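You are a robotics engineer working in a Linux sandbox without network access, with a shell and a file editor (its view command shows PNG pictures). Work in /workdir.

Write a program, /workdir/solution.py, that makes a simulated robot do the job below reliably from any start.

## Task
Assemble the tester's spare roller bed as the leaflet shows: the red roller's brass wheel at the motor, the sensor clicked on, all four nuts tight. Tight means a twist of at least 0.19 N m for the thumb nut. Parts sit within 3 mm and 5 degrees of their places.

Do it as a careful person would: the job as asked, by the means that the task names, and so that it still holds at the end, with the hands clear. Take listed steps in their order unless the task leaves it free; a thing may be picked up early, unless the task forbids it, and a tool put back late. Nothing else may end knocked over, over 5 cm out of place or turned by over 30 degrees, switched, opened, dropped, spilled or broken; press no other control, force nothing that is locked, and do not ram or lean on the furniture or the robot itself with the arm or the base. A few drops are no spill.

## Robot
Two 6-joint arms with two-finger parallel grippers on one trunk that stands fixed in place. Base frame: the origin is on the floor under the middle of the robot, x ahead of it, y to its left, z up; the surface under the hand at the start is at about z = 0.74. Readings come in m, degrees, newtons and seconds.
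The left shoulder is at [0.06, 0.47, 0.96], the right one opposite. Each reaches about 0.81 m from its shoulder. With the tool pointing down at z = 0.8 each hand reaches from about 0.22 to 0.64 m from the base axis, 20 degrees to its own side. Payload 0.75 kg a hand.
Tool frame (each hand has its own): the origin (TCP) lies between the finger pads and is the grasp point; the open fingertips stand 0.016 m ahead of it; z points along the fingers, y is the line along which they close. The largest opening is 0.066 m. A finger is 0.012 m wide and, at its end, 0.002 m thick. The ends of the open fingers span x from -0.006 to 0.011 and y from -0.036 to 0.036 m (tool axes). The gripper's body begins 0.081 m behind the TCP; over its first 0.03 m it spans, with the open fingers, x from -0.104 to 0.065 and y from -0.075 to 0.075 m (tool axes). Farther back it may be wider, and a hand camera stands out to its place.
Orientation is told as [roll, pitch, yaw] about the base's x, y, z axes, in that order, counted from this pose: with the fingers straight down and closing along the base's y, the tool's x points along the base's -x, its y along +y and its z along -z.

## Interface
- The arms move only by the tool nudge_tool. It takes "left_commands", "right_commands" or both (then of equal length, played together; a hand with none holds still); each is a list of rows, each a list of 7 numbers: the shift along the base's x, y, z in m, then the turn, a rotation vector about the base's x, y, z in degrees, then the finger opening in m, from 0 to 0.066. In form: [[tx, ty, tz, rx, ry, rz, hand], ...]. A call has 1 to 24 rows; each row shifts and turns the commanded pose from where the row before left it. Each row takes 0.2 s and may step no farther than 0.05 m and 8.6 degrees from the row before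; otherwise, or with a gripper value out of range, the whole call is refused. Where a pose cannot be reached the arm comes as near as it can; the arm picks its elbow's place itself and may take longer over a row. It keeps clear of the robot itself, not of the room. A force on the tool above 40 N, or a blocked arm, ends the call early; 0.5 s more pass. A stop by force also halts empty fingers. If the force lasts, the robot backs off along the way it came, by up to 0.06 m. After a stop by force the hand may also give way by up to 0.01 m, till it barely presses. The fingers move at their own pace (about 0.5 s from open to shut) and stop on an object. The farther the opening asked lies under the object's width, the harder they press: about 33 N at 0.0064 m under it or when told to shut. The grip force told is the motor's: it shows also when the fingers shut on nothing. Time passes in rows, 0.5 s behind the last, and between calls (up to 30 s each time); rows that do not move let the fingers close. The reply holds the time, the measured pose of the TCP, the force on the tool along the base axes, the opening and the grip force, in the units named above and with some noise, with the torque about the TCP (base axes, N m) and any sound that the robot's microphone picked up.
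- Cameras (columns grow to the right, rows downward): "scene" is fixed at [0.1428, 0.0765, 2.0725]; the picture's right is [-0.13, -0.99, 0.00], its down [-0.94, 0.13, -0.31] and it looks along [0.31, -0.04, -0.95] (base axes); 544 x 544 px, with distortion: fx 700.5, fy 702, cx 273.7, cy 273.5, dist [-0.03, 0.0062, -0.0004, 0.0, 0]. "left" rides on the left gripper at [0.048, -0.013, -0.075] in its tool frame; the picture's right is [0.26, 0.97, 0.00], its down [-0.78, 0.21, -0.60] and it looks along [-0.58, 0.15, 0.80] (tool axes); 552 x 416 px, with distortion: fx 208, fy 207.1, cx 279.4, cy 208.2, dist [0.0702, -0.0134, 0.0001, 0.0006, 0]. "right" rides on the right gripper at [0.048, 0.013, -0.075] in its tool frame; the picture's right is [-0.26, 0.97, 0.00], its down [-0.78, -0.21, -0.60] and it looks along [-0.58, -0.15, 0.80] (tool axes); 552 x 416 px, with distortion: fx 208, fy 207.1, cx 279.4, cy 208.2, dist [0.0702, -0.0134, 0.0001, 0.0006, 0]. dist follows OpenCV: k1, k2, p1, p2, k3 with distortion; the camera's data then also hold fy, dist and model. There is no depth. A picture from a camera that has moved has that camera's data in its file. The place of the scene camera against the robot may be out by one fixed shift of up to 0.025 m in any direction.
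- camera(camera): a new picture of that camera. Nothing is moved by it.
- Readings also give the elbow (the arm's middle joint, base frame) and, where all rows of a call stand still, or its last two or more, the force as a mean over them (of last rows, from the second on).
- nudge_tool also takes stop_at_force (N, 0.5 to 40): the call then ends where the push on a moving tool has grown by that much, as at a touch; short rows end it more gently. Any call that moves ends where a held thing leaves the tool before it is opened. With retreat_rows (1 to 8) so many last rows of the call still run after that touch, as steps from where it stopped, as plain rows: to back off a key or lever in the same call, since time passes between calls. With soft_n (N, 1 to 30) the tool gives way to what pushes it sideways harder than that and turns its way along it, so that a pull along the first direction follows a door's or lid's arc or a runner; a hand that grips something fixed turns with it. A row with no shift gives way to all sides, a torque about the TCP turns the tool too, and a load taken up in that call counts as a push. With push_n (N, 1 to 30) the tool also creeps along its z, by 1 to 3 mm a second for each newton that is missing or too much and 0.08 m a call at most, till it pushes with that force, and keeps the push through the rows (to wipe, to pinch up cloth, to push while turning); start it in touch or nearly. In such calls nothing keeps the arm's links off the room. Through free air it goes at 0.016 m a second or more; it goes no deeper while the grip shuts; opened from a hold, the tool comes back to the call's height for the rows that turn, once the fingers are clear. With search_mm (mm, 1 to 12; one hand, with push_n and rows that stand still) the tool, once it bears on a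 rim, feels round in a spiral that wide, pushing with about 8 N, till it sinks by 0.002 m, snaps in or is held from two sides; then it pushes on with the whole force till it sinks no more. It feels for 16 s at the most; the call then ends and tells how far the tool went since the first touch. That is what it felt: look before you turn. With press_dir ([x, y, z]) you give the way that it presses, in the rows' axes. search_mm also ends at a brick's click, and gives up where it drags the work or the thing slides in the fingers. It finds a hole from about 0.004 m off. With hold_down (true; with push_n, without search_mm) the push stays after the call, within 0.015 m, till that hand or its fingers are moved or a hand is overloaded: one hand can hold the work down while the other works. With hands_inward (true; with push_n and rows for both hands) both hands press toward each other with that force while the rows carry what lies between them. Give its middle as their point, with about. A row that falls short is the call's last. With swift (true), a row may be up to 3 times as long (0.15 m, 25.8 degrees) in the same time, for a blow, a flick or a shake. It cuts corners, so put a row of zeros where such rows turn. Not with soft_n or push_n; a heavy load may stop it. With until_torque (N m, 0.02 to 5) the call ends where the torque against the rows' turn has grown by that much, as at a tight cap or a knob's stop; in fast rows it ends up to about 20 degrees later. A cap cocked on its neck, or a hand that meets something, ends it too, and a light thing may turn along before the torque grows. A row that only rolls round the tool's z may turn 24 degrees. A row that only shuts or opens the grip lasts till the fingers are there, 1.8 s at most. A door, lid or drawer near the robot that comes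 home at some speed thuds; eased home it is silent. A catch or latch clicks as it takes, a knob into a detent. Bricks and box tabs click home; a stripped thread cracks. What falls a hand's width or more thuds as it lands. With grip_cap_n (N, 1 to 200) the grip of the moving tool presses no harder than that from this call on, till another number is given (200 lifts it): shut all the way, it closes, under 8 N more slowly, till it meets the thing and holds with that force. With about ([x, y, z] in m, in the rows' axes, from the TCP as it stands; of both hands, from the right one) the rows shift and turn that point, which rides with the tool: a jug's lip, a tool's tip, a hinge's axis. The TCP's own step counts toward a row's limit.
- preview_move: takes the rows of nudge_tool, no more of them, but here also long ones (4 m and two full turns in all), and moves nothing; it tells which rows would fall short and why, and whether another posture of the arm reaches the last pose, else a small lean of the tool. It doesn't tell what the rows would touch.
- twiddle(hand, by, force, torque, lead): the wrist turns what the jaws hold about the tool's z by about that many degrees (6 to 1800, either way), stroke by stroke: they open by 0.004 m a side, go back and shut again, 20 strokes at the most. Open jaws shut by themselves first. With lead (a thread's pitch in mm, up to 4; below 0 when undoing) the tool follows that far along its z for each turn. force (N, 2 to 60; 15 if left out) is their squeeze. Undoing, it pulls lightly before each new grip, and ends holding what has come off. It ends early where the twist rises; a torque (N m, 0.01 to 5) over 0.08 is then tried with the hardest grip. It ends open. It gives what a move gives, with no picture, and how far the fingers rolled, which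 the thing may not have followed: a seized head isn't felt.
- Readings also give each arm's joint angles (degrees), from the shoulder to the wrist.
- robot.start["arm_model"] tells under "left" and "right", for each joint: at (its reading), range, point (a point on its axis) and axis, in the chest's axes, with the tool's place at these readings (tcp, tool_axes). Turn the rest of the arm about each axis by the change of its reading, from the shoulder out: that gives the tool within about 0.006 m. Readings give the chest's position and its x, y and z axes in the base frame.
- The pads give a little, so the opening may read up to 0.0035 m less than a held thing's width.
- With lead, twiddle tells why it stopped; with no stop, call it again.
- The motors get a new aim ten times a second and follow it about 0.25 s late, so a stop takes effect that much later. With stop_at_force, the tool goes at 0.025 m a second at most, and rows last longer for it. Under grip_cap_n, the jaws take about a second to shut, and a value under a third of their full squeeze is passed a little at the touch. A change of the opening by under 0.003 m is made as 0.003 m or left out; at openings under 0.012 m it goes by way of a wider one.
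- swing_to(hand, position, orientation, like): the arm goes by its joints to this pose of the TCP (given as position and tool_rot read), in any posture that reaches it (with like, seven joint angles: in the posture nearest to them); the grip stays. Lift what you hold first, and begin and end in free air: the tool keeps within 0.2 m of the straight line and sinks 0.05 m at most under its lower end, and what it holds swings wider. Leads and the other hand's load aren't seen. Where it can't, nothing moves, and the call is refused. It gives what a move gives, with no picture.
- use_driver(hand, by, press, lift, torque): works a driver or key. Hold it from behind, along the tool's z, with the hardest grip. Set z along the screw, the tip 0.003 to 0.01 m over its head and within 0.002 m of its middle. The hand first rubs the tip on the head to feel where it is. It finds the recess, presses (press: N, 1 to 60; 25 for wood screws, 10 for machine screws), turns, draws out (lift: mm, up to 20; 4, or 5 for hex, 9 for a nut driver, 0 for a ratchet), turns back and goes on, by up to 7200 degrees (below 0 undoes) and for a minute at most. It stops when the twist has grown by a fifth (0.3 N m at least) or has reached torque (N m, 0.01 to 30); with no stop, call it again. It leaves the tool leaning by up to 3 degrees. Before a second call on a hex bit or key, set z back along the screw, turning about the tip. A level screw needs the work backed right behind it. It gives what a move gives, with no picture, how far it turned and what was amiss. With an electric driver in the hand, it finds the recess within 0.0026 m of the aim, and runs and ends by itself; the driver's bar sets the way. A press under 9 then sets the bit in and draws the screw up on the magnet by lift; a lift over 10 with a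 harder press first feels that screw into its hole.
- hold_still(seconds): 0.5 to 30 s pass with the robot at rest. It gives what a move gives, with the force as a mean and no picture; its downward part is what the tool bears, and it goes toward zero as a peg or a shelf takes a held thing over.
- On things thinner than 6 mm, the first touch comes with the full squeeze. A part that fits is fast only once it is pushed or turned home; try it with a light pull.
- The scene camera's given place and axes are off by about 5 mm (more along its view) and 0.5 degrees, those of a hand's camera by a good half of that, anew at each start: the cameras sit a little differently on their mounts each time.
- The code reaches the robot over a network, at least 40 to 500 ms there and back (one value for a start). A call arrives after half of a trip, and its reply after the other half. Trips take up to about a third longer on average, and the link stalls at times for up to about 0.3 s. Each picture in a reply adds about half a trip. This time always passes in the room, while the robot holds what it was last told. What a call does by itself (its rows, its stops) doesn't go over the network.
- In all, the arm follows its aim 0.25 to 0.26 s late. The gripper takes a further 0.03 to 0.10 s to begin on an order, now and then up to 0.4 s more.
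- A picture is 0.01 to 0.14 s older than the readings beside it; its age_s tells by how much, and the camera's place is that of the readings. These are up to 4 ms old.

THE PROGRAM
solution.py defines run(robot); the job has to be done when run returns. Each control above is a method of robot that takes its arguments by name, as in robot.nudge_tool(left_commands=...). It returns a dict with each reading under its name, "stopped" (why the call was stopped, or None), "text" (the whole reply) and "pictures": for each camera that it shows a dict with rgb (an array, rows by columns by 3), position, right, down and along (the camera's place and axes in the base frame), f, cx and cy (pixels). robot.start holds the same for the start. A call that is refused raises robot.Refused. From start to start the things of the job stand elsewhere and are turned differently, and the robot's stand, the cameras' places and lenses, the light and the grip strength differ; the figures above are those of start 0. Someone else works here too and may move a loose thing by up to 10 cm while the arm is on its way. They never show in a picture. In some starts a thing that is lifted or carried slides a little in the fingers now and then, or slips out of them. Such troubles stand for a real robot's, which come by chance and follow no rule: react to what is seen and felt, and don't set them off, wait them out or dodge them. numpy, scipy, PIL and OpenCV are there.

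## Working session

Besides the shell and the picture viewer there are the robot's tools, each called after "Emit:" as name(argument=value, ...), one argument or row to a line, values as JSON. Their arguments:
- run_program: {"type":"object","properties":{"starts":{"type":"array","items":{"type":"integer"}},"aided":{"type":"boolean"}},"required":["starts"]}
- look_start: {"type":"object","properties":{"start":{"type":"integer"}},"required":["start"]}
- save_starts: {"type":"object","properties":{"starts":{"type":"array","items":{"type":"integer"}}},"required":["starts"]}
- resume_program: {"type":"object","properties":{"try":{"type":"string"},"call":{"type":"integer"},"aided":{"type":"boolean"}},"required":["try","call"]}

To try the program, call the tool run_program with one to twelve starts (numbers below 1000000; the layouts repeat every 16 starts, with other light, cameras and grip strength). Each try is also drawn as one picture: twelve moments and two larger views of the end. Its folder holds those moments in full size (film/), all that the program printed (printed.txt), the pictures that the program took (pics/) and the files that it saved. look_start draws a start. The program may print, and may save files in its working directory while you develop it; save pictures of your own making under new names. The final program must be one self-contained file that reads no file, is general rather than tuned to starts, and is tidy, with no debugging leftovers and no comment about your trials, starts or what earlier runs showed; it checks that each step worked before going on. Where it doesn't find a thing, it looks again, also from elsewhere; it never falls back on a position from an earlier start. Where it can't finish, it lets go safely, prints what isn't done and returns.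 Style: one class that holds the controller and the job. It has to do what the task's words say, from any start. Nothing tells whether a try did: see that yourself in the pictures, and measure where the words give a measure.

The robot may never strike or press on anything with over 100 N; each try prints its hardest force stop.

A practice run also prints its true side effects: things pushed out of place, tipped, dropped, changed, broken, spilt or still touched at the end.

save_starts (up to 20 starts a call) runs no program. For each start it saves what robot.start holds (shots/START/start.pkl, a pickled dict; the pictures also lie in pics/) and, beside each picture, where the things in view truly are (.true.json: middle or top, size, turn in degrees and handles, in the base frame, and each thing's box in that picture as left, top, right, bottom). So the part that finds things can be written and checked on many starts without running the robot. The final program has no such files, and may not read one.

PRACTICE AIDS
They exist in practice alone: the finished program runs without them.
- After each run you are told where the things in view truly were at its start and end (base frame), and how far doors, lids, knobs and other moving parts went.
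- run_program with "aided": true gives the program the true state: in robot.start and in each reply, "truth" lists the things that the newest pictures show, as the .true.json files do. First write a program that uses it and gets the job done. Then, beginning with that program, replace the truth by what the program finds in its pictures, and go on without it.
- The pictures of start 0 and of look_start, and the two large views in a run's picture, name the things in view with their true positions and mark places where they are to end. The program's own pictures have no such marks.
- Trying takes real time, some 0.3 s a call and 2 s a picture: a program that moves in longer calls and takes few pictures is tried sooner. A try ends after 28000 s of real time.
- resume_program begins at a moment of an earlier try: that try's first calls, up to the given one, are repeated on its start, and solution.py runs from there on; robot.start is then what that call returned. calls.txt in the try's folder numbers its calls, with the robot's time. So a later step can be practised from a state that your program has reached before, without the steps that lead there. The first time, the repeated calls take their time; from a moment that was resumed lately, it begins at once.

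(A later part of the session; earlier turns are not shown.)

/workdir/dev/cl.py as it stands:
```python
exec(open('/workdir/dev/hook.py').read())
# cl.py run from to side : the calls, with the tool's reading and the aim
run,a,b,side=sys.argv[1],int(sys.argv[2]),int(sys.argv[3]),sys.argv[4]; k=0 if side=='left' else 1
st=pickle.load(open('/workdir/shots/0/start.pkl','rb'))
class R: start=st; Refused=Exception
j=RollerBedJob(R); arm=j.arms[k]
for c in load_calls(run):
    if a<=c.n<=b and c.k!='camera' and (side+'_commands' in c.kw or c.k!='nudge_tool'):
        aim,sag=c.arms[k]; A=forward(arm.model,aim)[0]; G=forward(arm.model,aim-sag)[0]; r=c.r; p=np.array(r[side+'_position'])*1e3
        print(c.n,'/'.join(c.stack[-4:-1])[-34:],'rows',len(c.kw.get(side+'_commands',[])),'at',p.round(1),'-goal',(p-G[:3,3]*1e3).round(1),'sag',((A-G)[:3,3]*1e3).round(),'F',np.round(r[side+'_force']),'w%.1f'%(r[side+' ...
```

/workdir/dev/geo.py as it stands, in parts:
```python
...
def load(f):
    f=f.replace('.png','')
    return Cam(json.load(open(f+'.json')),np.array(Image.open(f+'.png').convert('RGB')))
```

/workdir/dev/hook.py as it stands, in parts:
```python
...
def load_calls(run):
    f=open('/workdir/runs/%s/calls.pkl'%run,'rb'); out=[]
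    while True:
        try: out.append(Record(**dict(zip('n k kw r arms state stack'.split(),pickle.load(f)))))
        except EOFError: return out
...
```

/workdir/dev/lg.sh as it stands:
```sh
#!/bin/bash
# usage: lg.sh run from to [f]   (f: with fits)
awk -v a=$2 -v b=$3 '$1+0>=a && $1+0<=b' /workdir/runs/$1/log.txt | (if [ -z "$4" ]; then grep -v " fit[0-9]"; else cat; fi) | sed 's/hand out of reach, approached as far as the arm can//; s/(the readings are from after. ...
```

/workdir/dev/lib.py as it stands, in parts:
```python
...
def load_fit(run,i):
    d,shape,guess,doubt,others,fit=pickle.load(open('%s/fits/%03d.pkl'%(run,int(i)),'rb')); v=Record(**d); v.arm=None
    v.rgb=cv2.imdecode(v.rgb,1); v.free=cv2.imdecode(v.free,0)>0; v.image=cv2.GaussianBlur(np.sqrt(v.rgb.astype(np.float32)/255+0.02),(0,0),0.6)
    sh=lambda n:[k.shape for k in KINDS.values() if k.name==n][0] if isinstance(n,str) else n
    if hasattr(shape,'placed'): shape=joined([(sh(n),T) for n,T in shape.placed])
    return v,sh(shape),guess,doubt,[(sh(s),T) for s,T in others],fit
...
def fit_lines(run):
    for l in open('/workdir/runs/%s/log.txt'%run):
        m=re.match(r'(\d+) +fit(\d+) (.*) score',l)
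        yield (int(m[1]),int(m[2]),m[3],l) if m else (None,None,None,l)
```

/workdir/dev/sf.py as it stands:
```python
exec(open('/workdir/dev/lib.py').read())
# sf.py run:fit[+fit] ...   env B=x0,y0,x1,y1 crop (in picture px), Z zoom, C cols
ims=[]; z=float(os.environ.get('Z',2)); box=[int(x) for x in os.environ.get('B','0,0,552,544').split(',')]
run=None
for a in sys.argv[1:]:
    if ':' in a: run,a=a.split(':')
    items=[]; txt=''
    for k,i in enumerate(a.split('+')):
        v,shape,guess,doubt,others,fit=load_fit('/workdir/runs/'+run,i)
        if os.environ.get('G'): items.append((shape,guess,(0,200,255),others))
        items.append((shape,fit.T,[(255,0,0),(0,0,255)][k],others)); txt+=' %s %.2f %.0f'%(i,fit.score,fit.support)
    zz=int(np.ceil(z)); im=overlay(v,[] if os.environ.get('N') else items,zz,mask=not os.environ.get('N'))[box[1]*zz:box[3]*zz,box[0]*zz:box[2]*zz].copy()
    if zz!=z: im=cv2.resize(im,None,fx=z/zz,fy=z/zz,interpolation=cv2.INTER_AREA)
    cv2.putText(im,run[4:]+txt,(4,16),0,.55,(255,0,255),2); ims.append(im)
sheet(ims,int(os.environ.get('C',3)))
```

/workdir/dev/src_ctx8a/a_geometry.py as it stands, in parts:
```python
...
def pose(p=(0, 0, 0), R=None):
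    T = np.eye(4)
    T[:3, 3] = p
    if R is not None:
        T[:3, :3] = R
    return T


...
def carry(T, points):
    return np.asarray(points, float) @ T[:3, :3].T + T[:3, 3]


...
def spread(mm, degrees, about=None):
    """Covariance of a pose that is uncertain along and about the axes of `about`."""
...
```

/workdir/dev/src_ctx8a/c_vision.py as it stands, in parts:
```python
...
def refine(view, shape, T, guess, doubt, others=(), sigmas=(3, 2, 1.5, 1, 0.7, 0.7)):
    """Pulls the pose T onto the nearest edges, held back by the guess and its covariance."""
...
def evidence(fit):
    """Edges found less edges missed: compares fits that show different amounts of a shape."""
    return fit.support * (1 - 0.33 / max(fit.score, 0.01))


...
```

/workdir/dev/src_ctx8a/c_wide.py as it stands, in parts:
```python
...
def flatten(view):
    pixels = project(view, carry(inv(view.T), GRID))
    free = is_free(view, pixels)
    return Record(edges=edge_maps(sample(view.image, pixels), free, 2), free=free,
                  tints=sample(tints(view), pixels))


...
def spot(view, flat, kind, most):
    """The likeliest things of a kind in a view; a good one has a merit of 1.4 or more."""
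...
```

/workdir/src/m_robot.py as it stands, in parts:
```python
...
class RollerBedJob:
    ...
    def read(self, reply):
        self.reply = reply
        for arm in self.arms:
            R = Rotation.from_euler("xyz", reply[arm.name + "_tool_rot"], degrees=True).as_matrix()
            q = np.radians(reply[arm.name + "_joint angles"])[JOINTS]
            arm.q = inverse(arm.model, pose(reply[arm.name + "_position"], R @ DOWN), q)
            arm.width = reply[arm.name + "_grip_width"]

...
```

```bash
cd /workdir; dev/lg.sh 041_start73 227 262 f | cut -c1-130 | grep "fit[0-9]" | head -24; dev/lg.sh 041_start73 372 440 | cut -c1-130 | grep -v "spot_parts\|find_frame"; dev/lg.sh 041_start77 212 262 f | grep "fit[0-9]" | cut -c1-100 | head -8
```

```text
229 fit91 clamp bar score 0.50 sup 106 [4.2 3.67 2.33 0.16 0. 0.52]
229 fit92 clamp bar score 0.50 sup 106 [ 4.27 -6.56 5.24 0.4 -0.41 0.73]
229 fit93 clamp bar score 0.44 sup 91 [ 3.95 -0.54 0.48 -0.34 -0.97 0.46]
229 fit94 clamp bar score 0.78 sup 164 [ 3.91 2.84 -1.57 -0.26 -0.91 1.26]
231 fit95 clamp bar score 0.79 sup 166 [-0.1 -0.3 -0.08 -0.21 -0.14 0.06]
233 fit96 clamp bar score 0.82 sup 123 [ 0.07 -0.28 -0.34 -0.09 -0.12 0.09]
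241 fit97 frame score 0.70 sup 1364 [-0.5 0.65 0.62 -0.1 -0.07 -0.11]
244 fit98 clamp bar score 0.93 sup 144 [ 1.83 -2.22 -3.79 0.01 -0.35 -1.21]
244 fit99 clamp bar score 0.59 sup 80 [ 1.31 1.04 -0.03 0.02 1.27 -1.14]
244 fit100 clamp bar score 0.86 sup 181 [ 1.37 -2.43 -4.95 -0.14 -0.77 -1.32]
244 fit101 clamp bar score 0.65 sup 136 [ 0.96 -1.83 -3.67 -0.14 -1.78 -0.77]
253 fit102 clamp bar score 0.84 sup 128 [ 4.16 -1.1 -2.68 0.03 -0.15 -1.26]
253 fit103 clamp bar score 0.52 sup 68 [ 3.21 -0.8 1.17 0.03 1.41 -1.4 ]
253 fit104 clamp bar score 0.63 sup 129 [ 3.04 -1.47 -3.34 0.02 -1.26 -1.68]
253 fit105 clamp bar score 0.63 sup 131 [ 3.3 -0.68 -3.18 -0.16 -1.28 -0.87]
262 fit106 clamp bar score 0.67 sup 140 [ 3.82 -2.98 -4.12 -0.06 -0.09 -0.93]
262 fit107 clamp bar score 0.54 sup 112 [ 4.67 -7.3 -1.96 0.13 1.13 0.52]
262 fit108 clamp bar score 0.80 sup 121 [ 3.43 -2.78 -8.29 0.02 0.87 -0.98]
262 fit109 clamp bar score 0.62 sup 128 [ 5.46 -0.28 0.14 -0.14 -2.58 0.26]
372 SETBACK in fetch : the clamp bar can't be gripped so that it fits
372 recover t897
375 calibrate ====
397 fit_part ==== clamp bar [ 0. -61.] t959
399 make_room -> False [ 681.92 -364.54 758.74]
401 pick right [ 681.92 -364.54 758.74] tilt 13 lean 17 roll 11 yaw -92
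407 pick -> 0.0154 [-0.49 -0.54 -1.22 0.06 0.01 0.01]
407 free_place -> [ 0.33 -0.36 0.76] lean 27 roll 24 yaw 95
420 make_room -> False [ 318.37 -356.47 750.12]
421 pick right [ 318.37 -356.47 750.12] tilt 1 lean 5 roll -0 yaw 90
429 pick -> 0.0154 [ 1.28 0. 0.2 -0.18 -0.1 -0.19]
436 lower -> True [ 0.02 0.53 -1.92 -0.08 0.01 -0.09] lean 5 roll -0 yaw 89 [-2.9, -5.7, -1.7]
437 lower -> True [ 2.05 0.24 -3.24 0.23 -0.07 -0.12] lean 5 roll -0 yaw 89 [1.2, -1.3, -3.6]
438 lower -> True [ 2.07 0.24 -3.31 0.15 -0.23 -0.17] lean 5 roll -0 yaw 89 [-2.0, -5.2, -1.1]
439 looks_seated -> True
214 fit87 clamp bar score 0.53 sup 110 [ 0.21 -5.25 -4.57 -0.44 0.53 1.15]
214 fit88 clamp bar score 0.85 sup 173 [ 0.17 4.47 -3.32 -0.72 -1.13 1.29]
214 fit89 clamp bar score 0.48 sup 99 [ 0.25 -0.24 -7.45 0.41 0.7 1.14]
214 fit90 clamp bar score 0.41 sup 87 [-0.41 -3.76 -2.49 0.2 -0.81 1.32]
223 fit91 clamp bar score 0.48 sup 101 [-2.54 -1.46 -8.27 -0.1 1.38 0.14]
223 fit92 clamp bar score 0.85 sup 175 [ 0.61 4.04 -3.36 -0.62 -0.24 1.11]
223 fit93 clamp bar score 0.45 sup 93 [ 0.7 -0.43 -7.18 0.37 0.69 0.27]
223 fit94 clamp bar score 0.39 sup 83 [ 0.47 -0.22 -2.26 0.02 1.22 0.01]
```

```bash
cd /workdir; N=1 Z=1 C=3 B=0,0,552,416 python3 dev/sf.py 041_start79:77 79 041_start73:94 98 102 106 041_start77:88 92 108
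```

```text
(no output)
```

View /workdir/pics/a.png

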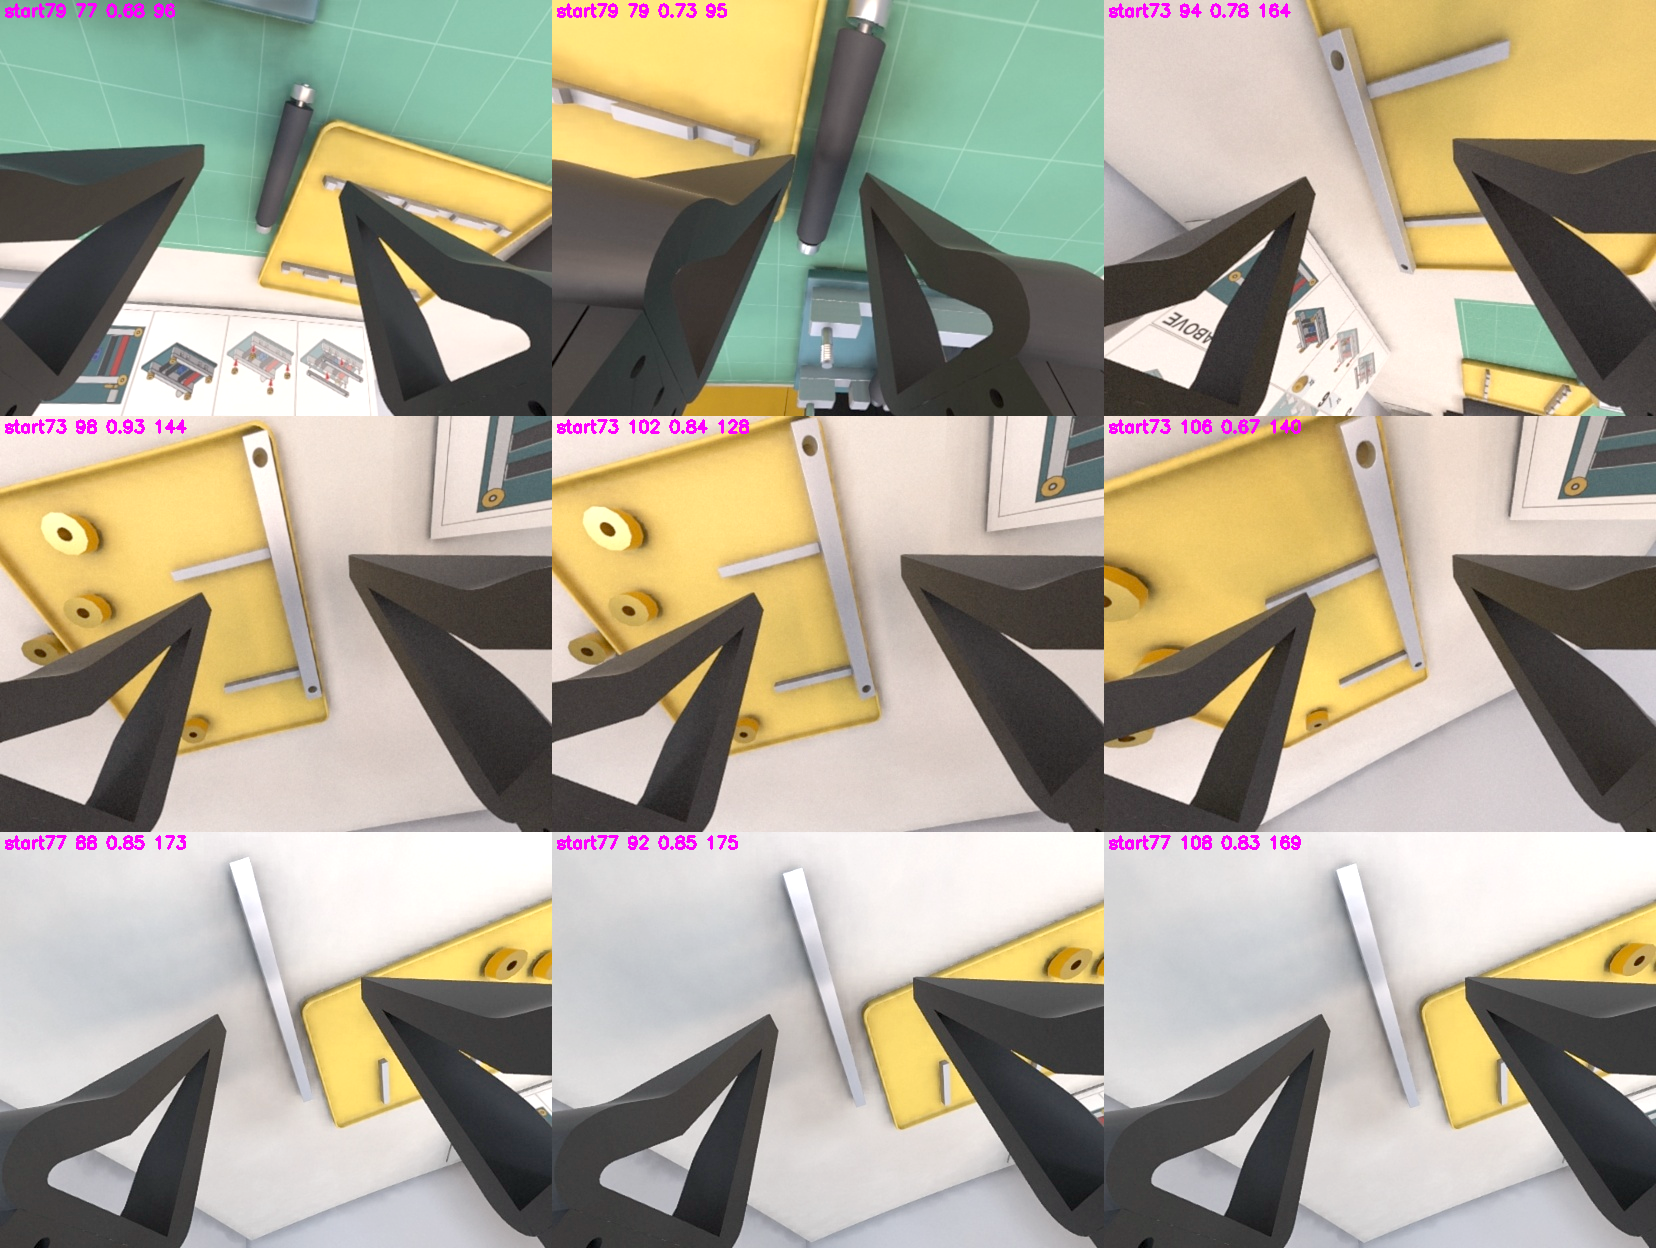

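```bash
cd /workdir; python3 dev/cl.py 041_start73 233 238 right; for d in runs/03[47]_* runs/04*; do s=${d##*start}; awk -v L=$((s%16)) -v R=$(basename $d) '/====/{bar=($0~/clamp bar/)} bar&&/ pick (left|right)/{printf "L%s %s pick %s\n",L,R,$0} bar&&/make_room -> True/{printf "L%s %s SLIDE\n",L,R} bar&&/SETBACK in pick/{printf "L%s %s FAIL %s\n",L,R,$0}' $d/log.txt; done | grep -v "tilt [0-4] " | sed 's/  */ /g; s/pick [0-9]* pick//' | sort -s -k1,1V | uniq -c | cut -c1-130
```

```text
234 fetch/pick/move rows 6 at [ 651.8 -375.6  764.6] -goal [-0.4 -2.3 -1.6] sag [ 6. -0. 12.] F [-3.  0.  0.] w31.9 q [  8  60  50   3  63 -79]
235 pick/settle/move rows 4 at [ 652.1 -373.8  764.7] -goal [-0.1 -0.5 -1.5] sag [ 6. -0. 12.] F [ 6.  1. -1.] w31.9 q [  8  60  50   3  63 -79]
236 fit_part/fetch/pick rows 3 at [ 652.4 -373.8  764.8] -goal [ 0.3 -0.3 -0.8] sag [ 6.  0. 13.] F [ 6.  1. -0.] w18.3 q [  8  60  50   3  63 -79]
237 assemble/persist/recover rows 0 at [ 652.3 -373.8  764.7] -goal [ 0.2 -0.3 -0.9] sag [ 6.  0. 13.] F [ 5.  1. -0.] w18.3 q [  8  60  50   3  63 -79]
238 assemble/persist/recover rows 0 at [ 652.4 -373.8  764.6] -goal [ 0.1  0.1 -0. ] sag [ 6.  0. 13.] F [-7. -1. -0.] w18.3 q [  8  60  49   3  63 -79]
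      1 L0 034_start0  right [ 583.24 -231. 759.53] tilt 12 lean 13 roll -12 yaw 91
      1 L0 034_start0  right [ 664.69 -209.48 754.18] tilt 20 lean 26 roll -26 yaw 109
      1 L0 034_start0  right [ 362.93 -234.89 749.32] tilt 7 lean 9 roll -7 yaw 90
      1 L0 034_start0  right [ 362.73 -234.35 749.75] tilt 6 lean 8 roll -6 yaw 90
      1 L0 034_start0  right [ 362.53 -233.92 749.09] tilt 7 lean 9 roll -7 yaw 91
      1 L0 034_start0  left [604.61 93.14 740.61] tilt 100 lean 29 roll 22 yaw -99
      1 L0 034_start0 FAIL 410 SETBACK in pick : the clamp bar wasn't gripped
      1 L0 034_start0  left [295.81 439.93 746.85] tilt 87 lean 3 roll -3 yaw -0
      1 L0 034_start0  right [ 439.72 -511.67 751.21] tilt 8 lean 8 roll -8 yaw -30
      1 L0 041_start80  right [ 501.63 -419.84 750. ] tilt 13 lean 13 roll -13 yaw 0
      1 L0 041_start80 FAIL 323 SETBACK in pick : the fingers don't get down to the clamp bar
      1 L1 034_start1  right [ 538.22 -272.72 760.37] tilt 9 lean 11 roll -9 yaw 92
      1 L3 034_start3  right [ 573.64 -281.84 760.32] tilt 9 lean 11 roll -9 yaw 91
      1 L4 034_start4  right [ 523.25 -262.92 760.53] tilt 5 lean 8 roll -5 yaw 91
      1 L4 034_start4  right [ 626.13 -266.24 759.33] tilt 9 lean 23 roll 8 yaw 65
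      1 L5 034_start5  right [ 576.89 -288.05 758.1 ] tilt 10 lean 10 roll -9 yaw 90
      1 L5 034_start5  right [ 520.99 -266.15 757.99] tilt 9 lean 9 roll -9 yaw 97
      1 L6 041_start86 FAIL 234 SETBACK in pick : the fingers don't get down to the clamp bar
      1 L7 034_start7  right [ 583.2 -229.21 758.77] tilt 7 lean 10 roll -7 yaw 91
      1 L9 040_start73  right [ 664.4 -365.61 758.73] tilt 13 lean 11 roll -11 yaw 90
      1 L9 041_start73  right [ 664.26 -366.06 760.21] tilt 13 lean 11 roll -11 yaw 90
      1 L9 041_start73 FAIL 236 SETBACK in pick : the clamp bar wasn't gripped
     12 L9 041_start73 SLIDE
      1 L9 041_start73  right [ 681.92 -364.54 758.74] tilt 13 lean 17 roll 11 yaw -92
      1 L12 034_start12  right [ 514.87 -291.17 761.73] tilt 7 lean 9 roll -7 yaw 107
      1 L12 034_start12  right [ 631.26 -222.13 748.34] tilt 9 lean 20 roll -9 yaw 91
      1 L12 037_start28 FAIL 177 SETBACK in pick : the clamp bar wasn't gripped
      1 L12 040_start76 SLIDE
      2 L12 041_start92 SLIDE
      1 L13 034_start13  right [ 417.43 -438.63 748.56] tilt 89 lean 13 roll 5 yaw -4
      1 L13 037_start29  right [ 414.54 -438.5 748.03] tilt 90 lean 0 roll -0 yaw -3
      1 L13 037_start29  right [ 439.43 -427.72 748.14] tilt 90 lean 0 roll -0 yaw -1
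      1 L13 040_start77  right [ 619.75 -361.82 764.78] tilt 5 lean 1 roll 0 yaw 56
      8 L13 040_start77 SLIDE
      1 L13 040_start77  right [ 427.36 -448.28 744.8 ] tilt 91 lean 13 roll 13 yaw -4
      1 L13 041_start77  right [ 620.02 -361.6 763.03] tilt 5 lean 1 roll -0 yaw 56
      5 L13 041_start77 SLIDE
      1 L13 041_start77  right [ 415. -448.15 745.75] tilt 91 lean 5 roll -5 yaw -4
      1 L14 034_start14  right [ 538.11 -355.51 759.18] tilt 13 lean 13 roll -13 yaw 80
      1 L14 034_start14  right [ 616.28 -377.51 760.11] tilt 14 lean 14 roll -14 yaw 78
      1 L15 034_start15  right [ 586.1 -333.16 759.65] tilt 10 lean 16 roll 9 yaw -87
      1 L15 034_start15  right [ 678.74 -225.29 742.52] tilt 107 lean 31 roll -29 yaw 95
      1 L15 034_start15  right [ 675.41 -228.52 746.82] tilt 93 lean 29 roll -27 yaw 94
      1 L15 034_start15  right [ 673.46 -245.27 750.76] tilt 92 lean 26 roll -26 yaw 89
      1 L15 034_start15  right [ 674.84 -228.81 748.03] tilt 93 lean 29 roll -27 yaw 94
      1 L15 037_start31  right [ 674.31 -227.42 749.12] tilt 90 lean 30 roll -18 yaw 96
      1 L15 037_start31  right [ 665.05 -214.33 756.12] tilt 90 lean 24 roll -24 yaw 103
      1 L15 037_start31  right [ 314.93 -171.34 745.08] tilt 90 lean 2 roll -0 yaw -0
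      1 L15 040_start79 SLIDE
      1 L15 040_start79  right [ 695.55 -226.56 751.43] tilt 90 lean 34 roll 24 yaw -82
      1 L15 040_start79  right [ 316.51 -316.49 745.84] tilt 90 lean 12 roll -12 yaw 61
```

```bash
cd /workdir; cat dev/cl.py; cat > dev/t57.py <<'E'
exec(open('/workdir/dev/hook.py').read())
import glob
for d in sorted(glob.glob('/workdir/runs/0[34][0-9]_*')):
    if not os.path.exists(d+'/calls.pkl'): continue
    try: C=load_calls(os.path.basename(d))
    except Exception as e: continue
    last={}
    for i,c in enumerate(C):
        if c.stack and 'pick' in c.stack and c.stack[-1]=='grip':
            nm=[k for k in c.kw if 'commands' in k][0].split('_')[0]; last[nm]=(np.array(c.r[nm+'_position']),c.r['time'])
        s=c.r.get('stopped') or ''
        if 'left the tool' in s:
            nm='left' if 'left hand' in s else 'right'
            if nm in last: print(os.path.basename(d),c.n,c.stack[-4:],((np.array(c.r[nm+'_position'])-last[nm][0])*1e3).round(),'%.1f'%(c.r['time']-last[nm][1]))
E
mkdir -p /tmp/w; cd /tmp/w; python3 /workdir/dev/t57.py
```

```text
exec(open('/workdir/dev/hook.py').read())
# cl.py run from to side : the calls, with the tool's reading and the aim
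run,a,b,side=sys.argv[1],int(sys.argv[2]),int(sys.argv[3]),sys.argv[4]; k=0 if side=='left' else 1
st=pickle.load(open('/workdir/shots/0/start.pkl','rb'))
class R: start=st; Refused=Exception
j=RollerBedJob(R); arm=j.arms[k]
for c in load_calls(run):
    if a<=c.n<=b and c.k!='camera' and (side+'_commands' in c.kw or c.k!='nudge_tool'):
        aim,sag=c.arms[k]; A=forward(arm.model,aim)[0]; G=forward(arm.model,aim-sag)[0]; r=c.r; p=np.array(r[side+'_position'])*1e3
        print(c.n,'/'.join(c.stack[-4:-1])[-34:],'rows',len(c.kw.get(side+'_commands',[])),'at',p.round(1),'-goal',(p-G[:3,3]*1e3).round(1),'sag',((A-G)[:3,3]*1e3).round(),'F',np.round(r[side+'_force']),'w%.1f'%(r[side+'_grip_width']*1e3),'q',np.round(r[side+'_joint angles'])[JOINTS].astype(int))
037_start21 141 ['fit_part', 'pick', 'move', 'send'] [-1.  1. 34.] 2.3
037_start22 118 ['fit_part', 'travel', 'move', 'send'] [ -67. -168.   93.] 6.3
040_start79 314 ['fetch', 'pick', 'move', 'send'] [ 0. -0. 41.] 2.2
040_start79 514 ['fit_part', 'travel', 'move', 'send'] [ 0. 15. 97.] 4.4
041_start37 146 ['fetch', 'pick', 'move', 'send'] [ 1.  1. 36.] 2.4
041_start37 285 ['fetch', 'pick', 'move', 'send'] [-0. -0. 37.] 2.1
041_start37 306 ['fetch', 'pick', 'move', 'send'] [-0. -1. 39.] 2.3
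041_start77 458 ['start_nut', 'holds_fast', 'move', 'send'] [-64. 327.  57.] 25.5
041_start79 97 ['fetch', 'pick', 'move', 'send'] [-1.  0. 34.] 2.4
041_start82 91 ['fetch', 'pick', 'move', 'send'] [-3.  1. 40.] 2.6
041_start82 186 ['fit_part', 'travel', 'move', 'send'] [ -61. -109.   98.] 6.0
041_start86 84 ['fetch', 'pick', 'move', 'send'] [ 1.  1. 38.] 2.3
041_start86 297 ['fetch', 'pick', 'move', 'send'] [-1.  1. 33.] 2.4
041_start88 90 ['fetch', 'pick', 'move', 'send'] [-2.  0. 35.] 2.4
041_start88 319 ['fetch', 'pick', 'move', 'send'] [-0. -0. 37.] 2.4
```

```bash
cd /workdir; cat dev/lib.py; cat dev/ed.py; cp -r src dev/src_ctx9a
```

```text
import glob,pickle,json,time,sys,os
from PIL import Image
SOURCE=''.join(open(_f).read() for _f in sorted(glob.glob('/workdir/src/[a-z]_*.py')))
import linecache; linecache.cache['all.py']=(len(SOURCE),None,SOURCE.splitlines(True),'all.py')
exec(compile(SOURCE,'all.py','exec'))
np.set_printoptions(precision=2,suppress=True,linewidth=200)
def mmdeg(x): return np.r_[np.asarray(x[:3])*1e3,np.degrees(x[3:])]
def overlay(view,items,scale=2,mask=True,gamma=0.75):
    im=(np.clip(view.rgb/230,0,1)**gamma*255).astype(np.uint8)
    im=cv2.resize(im,None,fx=scale,fy=scale,interpolation=cv2.INTER_CUBIC)
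    if mask:
        m=cv2.resize(view.free.astype(np.uint8),None,fx=scale,fy=scale,interpolation=cv2.INTER_NEAREST)
        im[cv2.morphologyEx(m,cv2.MORPH_GRADIENT,np.ones((2,2),np.uint8))>0]=(255,255,0)
    for it in items:
        shape,T,col=it[:3]; others=it[3] if len(it)>3 else ()
        for p in in_picture(view,T,*visible_edges(shape,T,others))[1]:
            cv2.circle(im,tuple(np.rint(((p+.5)*scale-.5)*16).astype(int)),int(8*scale),col,-1,cv2.LINE_AA,4)
    return im
def sheet(ims,cols,out='/workdir/pics/a.png'):
    ims=list(ims); h=max(i.shape[0] for i in ims); w=max(i.shape[1] for i in ims)
    ims=[np.pad(i,((0,h-i.shape[0]),(0,w-i.shape[1]),(0,0))) for i in ims]
    while len(ims)%cols: ims.append(np.zeros_like(ims[0]))
    Image.fromarray(np.vstack([np.hstack(ims[i:i+cols]) for i in range(0,len(ims),cols)])).save(out)
def load_picture(path):
    d=json.load(open(path[:-4]+'.json')); d['rgb']=np.array(Image.open(path).convert('RGB')); return d
KINDS={'speed sensor':SENSOR,'drive roller':DRIVE_ROLLER,'idle roller':IDLE_ROLLER,'clamp bar':BAR,'thumb nut':NUT,'roller bed frame':FRAME}
for _k in KINDS.values(): _k.shape.name=_k.name
def load_fit(run,i):
    d,shape,guess,doubt,others,fit=pickle.load(open('%s/fits/%03d.pkl'%(run,int(i)),'rb')); v=Record(**d); v.arm=None
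    v.rgb=cv2.imdecode(v.rgb,1); v.free=cv2.imdecode(v.free,0)>0; v.image=cv2.GaussianBlur(np.sqrt(v.rgb.astype(np.float32)/255+0.02),(0,0),0.6)
    sh=lambda n:[k.shape for k in KINDS.values() if k.name==n][0] if isinstance(n,str) else n
    if hasattr(shape,'placed'): shape=joined([(sh(n),T) for n,T in shape.placed])
    return v,sh(shape),guess,doubt,[(sh(s),T) for s,T in others],fit
import re
def start_truth(n):
    d=json.load(open(glob.glob('/workdir/shots/%d/pics/*scene*.true.json'%(n%16))[0])); return d if isinstance(d,list) else d['things']
def fit_lines(run):
    for l in open('/workdir/runs/%s/log.txt'%run):
        m=re.match(r'(\d+) +fit(\d+) (.*) score',l)
        yield (int(m[1]),int(m[2]),m[3],l) if m else (None,None,None,l)
def sub(f,a,b):
    f='/workdir/src/'+f; s=open(f).read(); assert s.count(a)==1,(f,a,s.count(a)); open(f,'w').write(s.replace(a,b))
```

```bash
cd /workdir; cat > dev/t58.py <<'E'
exec(open('/workdir/dev/lib.py').read())
res=[]
for d in sorted(glob.glob('/workdir/runs/04[01]_*')):
    run=os.path.basename(d); first=False
    for n,i,name,l in fit_lines(run):
        if 'pick ->' in l: first=True
        if i is not None and first:
            first=False
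            if 'roller' in name or 'bar' in name:
                v,shape,guess,doubt,others,fit=load_fit(d,i); ax=np.eye(3)[0 if 'bar' in name else 1]
                t=time.time(); ev=[]; S=np.arange(-100,101,10)
                for s in S:
                    T=fit.T@pose(ax*s*MM); f=refine(v,shape,T,T,spread(0.5+2.5*ax,0.5)); ev.append(evidence(f))
                ev=np.array(ev); e0=max(ev[10],evidence(fit)); ev[10]=-99
                res.append((name,ev.max()-e0,run,i,fit.score,e0,S[ev.argmax()]))
for nm in('clamp bar','idle roller','red roller'):
    r=sorted([x for x in res if x[0]==nm],key=lambda x:-x[1]); print(nm,len(r),'median %.1f'%np.median([x[1] for x in r]), 'scores',np.percentile([x[4] for x in r],[0,2,5,10,50]))
    for x in r[:7]: print('  %.1f %s:%d score %.2f ev %.1f shift %d'%x[1:])
print(time.time()-t)
E
cd /tmp/w; python3 /workdir/dev/t58.py
```

```text
clamp bar 61 median -11.1 scores [0.34 0.37 0.43 0.6  0.71]
  34.4 041_start80:121 score 0.43 ev 20.2 shift -40
  26.5 041_start80:134 score 0.36 ev 3.9 shift -40
  23.5 041_start77:120 score 0.34 ev 0.8 shift 80
  23.2 041_start82:98 score 0.40 ev 6.9 shift -30
  -4.0 040_start77:75 score 0.60 ev 33.9 shift 20
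  -6.2 041_start86:100 score 0.69 ev 28.8 shift 30
  -6.4 040_start79:104 score 0.43 ev 24.0 shift 10
idle roller 81 median -28.5 scores [0.74 0.74 0.79 0.79 0.84]
  -21.2 041_start46:82 score 0.79 ev 41.7 shift 10
  -24.2 040_start78:48 score 0.79 ev 41.5 shift 10
  -24.3 040_start67:42 score 0.86 ev 51.0 shift 10
  -24.5 041_start77:57 score 0.88 ev 53.5 shift 10
  -24.6 041_start46:62 score 0.80 ev 42.2 shift 10
  -24.6 041_start71:101 score 0.81 ev 48.6 shift 10
  -24.6 041_start81:61 score 0.82 ev 49.1 shift 10
red roller 25 median -31.4 scores [0.69 0.7  0.71 0.72 0.87]
  -25.6 041_start88:37 score 0.86 ev 51.1 shift -10
  -25.9 041_start79:45 score 0.79 ev 55.2 shift -10
  -27.8 040_start74:38 score 0.71 ev 44.4 shift 20
  -28.9 041_start73:32 score 0.90 ev 56.1 shift -10
  -29.1 041_start92:33 score 0.79 ev 51.2 shift -10
  -30.5 040_start69:38 score 0.89 ev 58.5 shift -10
  -30.6 040_start73:32 score 0.91 ev 58.2 shift -10
0.18552899360656738
```

```bash
cd /workdir; grep -B16 -A1 "fit121 " runs/041_start80/log.txt | cut -c1-170 | sed 's/  */ /g'; echo; grep -B12 -A1 "fit134 " runs/041_start80/log.txt | cut -c1-170| sed 's/  */ /g'; echo; grep -B12 -A1 "fit98 " runs/041_start82/log.txt | cut -c1-170| sed 's/  */ /g'
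```

```text
288 lower -> True [ 0.44 0.18 -1. -0.18 0.07 -0.22] lean 5 roll -0 yaw 90 [-6.7, -9.2, 1.0]
289 fit113 clamp bar score 0.79 sup 72 [ 0.04 -0.11 -0.57 0.18 -0.91 0.08]
289 fit114 frame score 0.61 sup 353 [ 0.62 -0.12 -0.04 0.16 -0.24 0.1 ]
289 looks_seated -> True
292 fit_part ==== clamp bar [ 0. -61.] t526
295 fit115 clamp bar score 0.67 sup 139 [-1.31 2.28 3.66 -0.28 0.47 0.46]
295 fit116 clamp bar score 0.37 sup 77 [-1.37 -3.18 4.02 -0.56 -0.04 1.58]
295 fit117 clamp bar score 0.78 sup 163 [-1.31 0.74 2.09 0.12 0.46 0.51]
295 fit118 clamp bar score 0.54 sup 115 [-1.38 5.63 5.31 -0.2 -1.65 1.26]
295 make_room -> False [ 664.23 -217.94 763.26]
296 pick right [ 664.23 -217.94 763.26] tilt 1 lean 18 roll 18 yaw -72
297 fit119 clamp bar score 0.69 sup 144 [ 0.09 0.1 -0.16 -0.36 0.02 -0.01]
299 fit120 clamp bar score 0.76 sup 119 [-0.03 -0.35 0.59 0.14 0.04 -0.01]
304 pick -> 0.0155 [-0.1 0.5 1.55 -0.02 -0.15 0.01]
304 free_place -> [ 0.46 -0.42 0.76] lean 18 roll 18 yaw -0
314 spot_parts -> scene cbar(506 -419 1.30) tnut(518 -131 1.81) tnut(496 -183 1.79) tnut(495 -287 1.75)
316 fit121 clamp bar score 0.43 sup 89 [-3.65 -0.14 -9.41 -0.19 -0.28 -0.17]
316 fit122 clamp bar score 0.40 sup 82 [ -8.47 -12.99 2.55 0.2 0.5 1.87]

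329 find_frame -> [ 0.32 0.02 -1.57]
332 spot_parts -> scene cbar(506 -419 1.30) tnut(518 -131 1.80) tnut(496 -183 1.79) tnut(495 -287 1.75)
332 fit_part ==== clamp bar [ 0. -61.] t606
334 fit128 clamp bar score 0.47 sup 97 [-5.46 0.06 -9.72 -0.35 -0.56 -0.12]
334 fit129 clamp bar score 0.36 sup 74 [ 2.41 -15.61 2.94 0.22 0.53 2.35]
334 fit130 clamp bar score 0.57 sup 118 [ -4.26 1.65 -10.52 0.3 -1.13 -0.19]
334 fit131 clamp bar score 0.42 sup 89 [-6.78 3.11 -0.68 0.17 -0.35 0.01]
334 make_room -> False [ 500.54 -419.94 749.88]
335 pick right [ 500.54 -419.94 749.88] tilt 1 lean 1 roll -0 yaw -0
336 fit132 clamp bar score 0.46 sup 96 [-0.87 -0.38 -2.25 -0.39 0.37 -0.11]
338 fit133 clamp bar score 0.52 sup 83 [-0. 0.71 1.72 -0.15 -0.61 0.28]
342 pick -> 0.0153 [-0.26 0. 0.26 -0.04 0.06 0.03]
343 fit134 clamp bar score 0.36 sup 42 [-0.03 -0.33 1.02 0.01 -0.89 -0.26]
345 fit135 clamp bar score 0.51 sup 58 [ 0.05 -0.27 1.42 0.19 0.78 -0.47]

264 find_frame -> [ 0.33 0.02 -1.58]
267 spot_parts -> scene cbar(491 -177 1.76) cbar(579 -244 1.75) tnut(464 -141 1.94) tnut(442 -193 1.92) tnut(464 -276 1.89) tnut(300 -344 1.75)
267 fit_part ==== clamp bar [ 0. 61.] t574
270 fit92 clamp bar score 0.45 sup 97 [-10.23 -10.6 -4.27 0.01 -0.56 1.4 ]
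270 fit93 clamp bar score 0.42 sup 90 [-8.25 -6.04 -9.92 0.04 -1.18 0.21]
270 fit94 clamp bar score 0.53 sup 83 [ -1.33 -10.07 -11. 0.01 -1.36 1.26]
270 fit95 clamp bar score 0.41 sup 89 [-6.02 -5.24 6.2 -0. 0.13 1.33]
270 make_room -> False [ 501.98 -186.83 755.33]
271 pick right [ 501.98 -186.83 755.33] tilt 1 lean 7 roll -0 yaw 88
272 fit96 clamp bar score 0.46 sup 100 [-2.81 -0.51 -2.05 -0.25 0.39 -0.17]
274 fit97 clamp bar score 0.64 sup 100 [ 0. -0.13 0.79 -0.27 -0.09 0.09]
279 pick -> 0.0154 [ 0.13 0. 0.91 -0.21 0.06 0.1 ]
280 fit98 clamp bar score 0.40 sup 41 [-0.09 -0.16 0.58 0.02 -0.19 0.07]
282 fit99 clamp bar score 0.40 sup 40 [ 0.46 0.24 -1.53 -0.13 7.24 -0.97]
```

```bash
cd /workdir; grep -n "fit_part\|pick\|free_place\|spot_parts\|SETBACK" runs/041_start80/log.txt | sed -n '/^[0-9]*:292/,/ 39[0-9]/p' | cut -c1-150 | head -24;  Z=1 C=3 B=0,0,552,416 python3 dev/sf.py 041_start80:121 130 134 041_start82:94 96 98
```

```text
191:292 fit_part ==== clamp bar [  0. -61.] t526
197:296 pick right [ 664.23 -217.94  763.26] tilt 1 lean 18 roll 18 yaw -72
200:304   pick -> 0.0155 [-0.1   0.5   1.55 -0.02 -0.15  0.01]
201:304   free_place -> [ 0.46 -0.42  0.76] lean 18 roll 18 yaw -0
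202:314   spot_parts -> scene cbar(506 -419 1.30) tnut(518 -131 1.81) tnut(496 -183 1.79) tnut(495 -287 1.75)
208:317 pick right [ 501.63 -419.84  750.  ] tilt 13 lean 13 roll -13 yaw 0
211:323 SETBACK in pick : the fingers don't get down to the clamp bar
215:332   spot_parts -> scene cbar(506 -419 1.30) tnut(518 -131 1.80) tnut(496 -183 1.79) tnut(495 -287 1.75)
216:332 fit_part ==== clamp bar [  0. -61.] t606
222:335 pick right [ 500.54 -419.94  749.88] tilt 1 lean 1 roll -0 yaw -0
225:342   pick -> 0.0153 [-0.26  0.    0.26 -0.04  0.06  0.03]
261:392 SETBACK in sight_held : the clamp bar doesn't sit in the hand as it should
263:395   free_place -> [ 0.4  -0.24  0.76] lean 17 roll 0 yaw 90
266:408   spot_parts -> scene cbar(398 -276 1.81) tnut(517 -131 1.81) tnut(495 -183 1.79) tnut(495 -287 1.74)
267:408 fit_part ==== clamp bar [  0. -61.] t741
273:411 pick right [ 398.91 -275.36  750.2 ] tilt 1 lean 5 roll -0 yaw 89
```

View /workdir/pics/a.png

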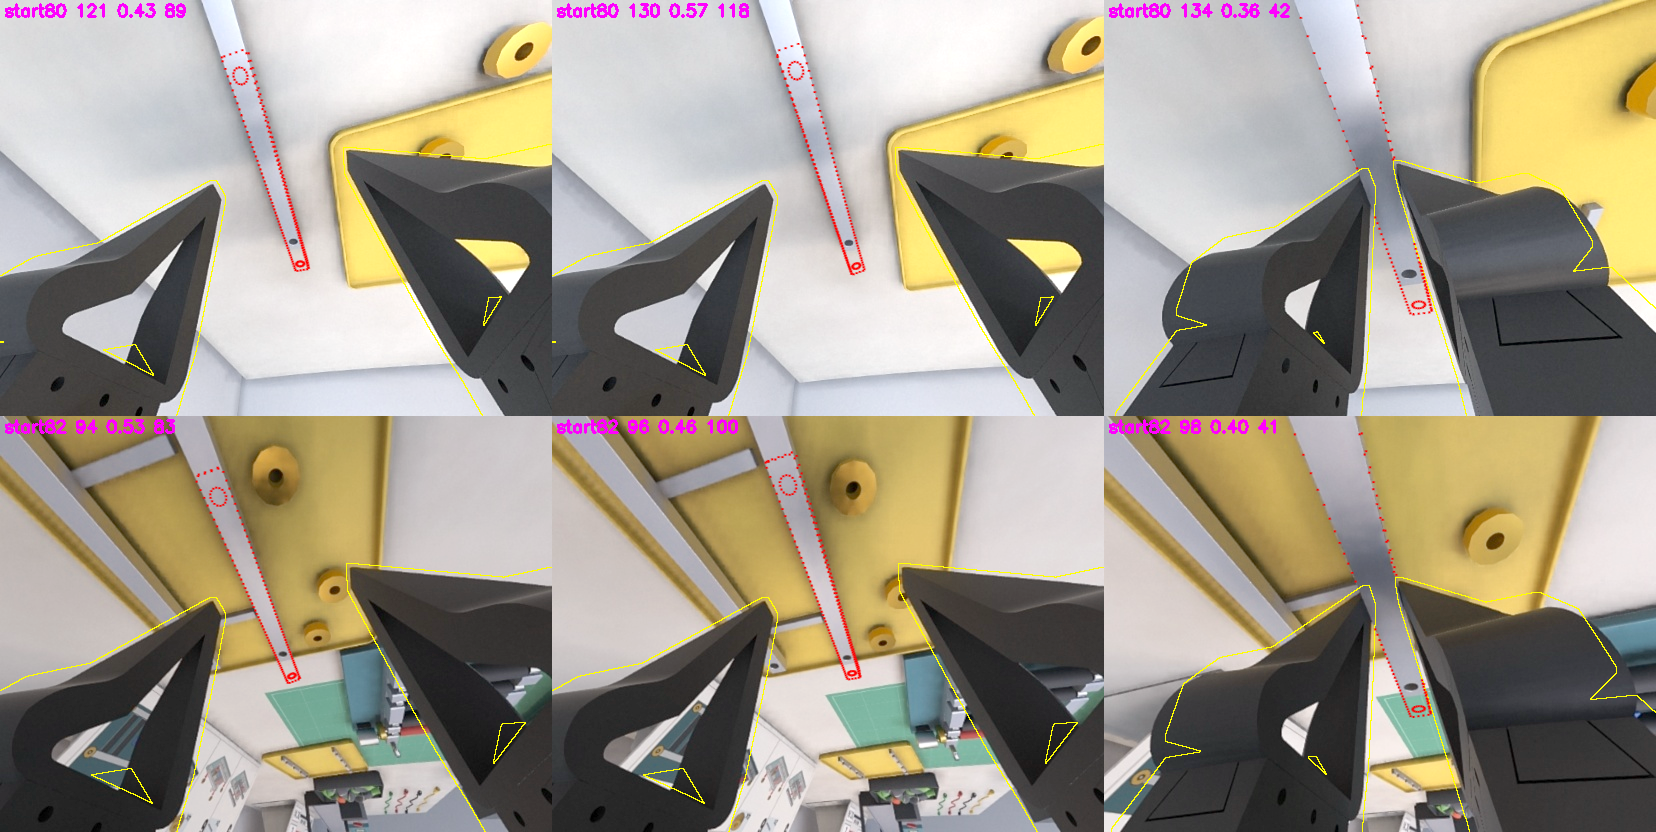

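```bash
cd /workdir; cat > dev/t59.py <<'E'
exec(open('/workdir/dev/lib.py').read())
import collections
out=collections.defaultdict(list)
for d in sorted(glob.glob('/workdir/runs/04[01]_*')):
    run=os.path.basename(d); seen=set()
    for n,i,name,l in fit_lines(run):
        if name!='frame': continue
        raw=pickle.load(open('%s/fits/%03d.pkl'%(d,i),'rb'))
        if raw[0]['focus'][0]<400 or not hasattr(raw[1],'placed'): continue
        k=len(raw[1].placed)
        if k in seen or (k==1 and n<45): continue
        seen.add(k)
        v,shape,guess,doubt,others,fit=load_fit(d,i); bed=v.T@fit.T; placed=raw[1].placed
        v.T=pose(-UP*0.02)@v.T; bed=pose(-UP*0.02)@bed
        flat=flatten(v); loc=carry(inv(bed),GRID.reshape(-1,3)).reshape(GRID.shape)
        near=(abs(loc[...,0])<0.24)&(abs(loc[...,1]-0.018)<0.22)
        flat.edges=flat.edges*near; flat.free&=near
        for kind in (SENSOR,DRIVE_ROLLER,IDLE_ROLLER,BAR,NUT):
            for p in spot(v,flat,kind,7):
                q=carry(inv(bed),p.T[:3,3])
                if abs(q[0])>0.13 or abs(q[1]-0.018)>0.11: continue
                dist=min([np.linalg.norm((q-T[:3,3])[:2]) for nm,T in placed if nm==kind.name],default=9)
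                out[kind.name,dist<0.03].append((p.merit,run,i,k,(q*1e3).round(),dist*1e3))
for key in sorted(out):
    r=sorted(out[key],key=lambda x:-x[0]); m=[x[0] for x in r]
    print(key,len(r),np.percentile(m,[0,10,50,90,100]), 'dist',np.percentile([x[5] for x in r],[50,90,100]) if key[1] else '')
    if not key[1]:
        for x in r[:5]: print('      %.2f %s:%d k%d'%x[:4],x[4])
E
cd /tmp/w; time python3 /workdir/dev/t59.py
```

```text
('clamp bar', False) 181 [0.56 0.83 1.21 1.77 1.93] dist 
      1.93 041_start79:34 k2 [ 2. 61. 26.]
      1.92 041_start79:12 k1 [ 2. 61. 26.]
      1.90 040_start78:12 k1 [ 0. 61. 27.]
      1.89 040_start79:12 k1 [ 2. 61. 26.]
      1.89 040_start65:12 k1 [ -0. -61.  27.]
('clamp bar', np.True_) 39 [0.81 1.18 1.72 1.85 1.91] dist [ 5.53 19.25 25.58]
('idle roller', False) 284 [0.58 0.7  0.9  1.05 1.24] dist 
      1.24 041_start79:56 k3 [-68.   1.  22.]
      1.22 041_start73:43 k3 [-68.   1.  23.]
      1.18 041_start77:43 k3 [-68.   2.  23.]
      1.18 040_start76:12 k1 [-8. 63. 24.]
      1.16 041_start71:77 k3 [-22. -62.  23.]
('idle roller', np.True_) 110 [0.76 0.95 1.21 1.47 1.55] dist [ 3.22 18.02 29.74]
('red roller', False) 342 [0.57 0.68 0.88 1.06 1.19] dist 
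      1.19 041_start86:132 k8 [66.  2. 21.]
      1.15 040_start76:12 k1 [-8. 63. 24.]
      1.13 040_start78:165 k10 [66.  1. 23.]
      1.13 040_start77:106 k7 [66.  0. 22.]
      1.11 041_start73:189 k8 [66.  1. 21.]
('red roller', np.True_) 45 [0.84 0.9  1.43 1.59 1.64] dist [ 1.92 17.1  22.61]
('sensor', False) 402 [0.74 0.86 1.05 1.22 1.3 ] dist 
      1.30 040_start73:12 k1 [-44. -62.  33.]
      1.29 041_start73:12 k1 [-44. -62.  33.]
      1.29 040_start65:12 k1 [-56. -60.  32.]
      1.29 040_start73:12 k1 [ 90. -62.  33.]
      1.29 040_start79:135 k8 [-90.  97.  31.]
('sensor', np.True_) 48 [0.95 1.04 1.47 1.69 1.75] dist [ 2.4  16.09 29.66]
('thumb nut', np.False_) 10 [1.05 1.07 1.11 1.4  1.74] dist 
      1.74 041_start37:160 k9 [-110.  -24.   24.]
      1.36 041_start77:185 k9 [121.  31.  22.]
      1.36 041_start77:140 k8 [121.  31.  23.]
      1.17 041_start46:47 k2 [100. 121.  23.]
      1.12 041_start46:12 k1 [100. 122.  22.]
('thumb nut', np.True_) 9 [1.27 1.41 1.65 1.92 1.93] dist [ 8.98 24.27 27.25]
real	3m45.432s
user	3m49.368s
sys	0m0.925s
```

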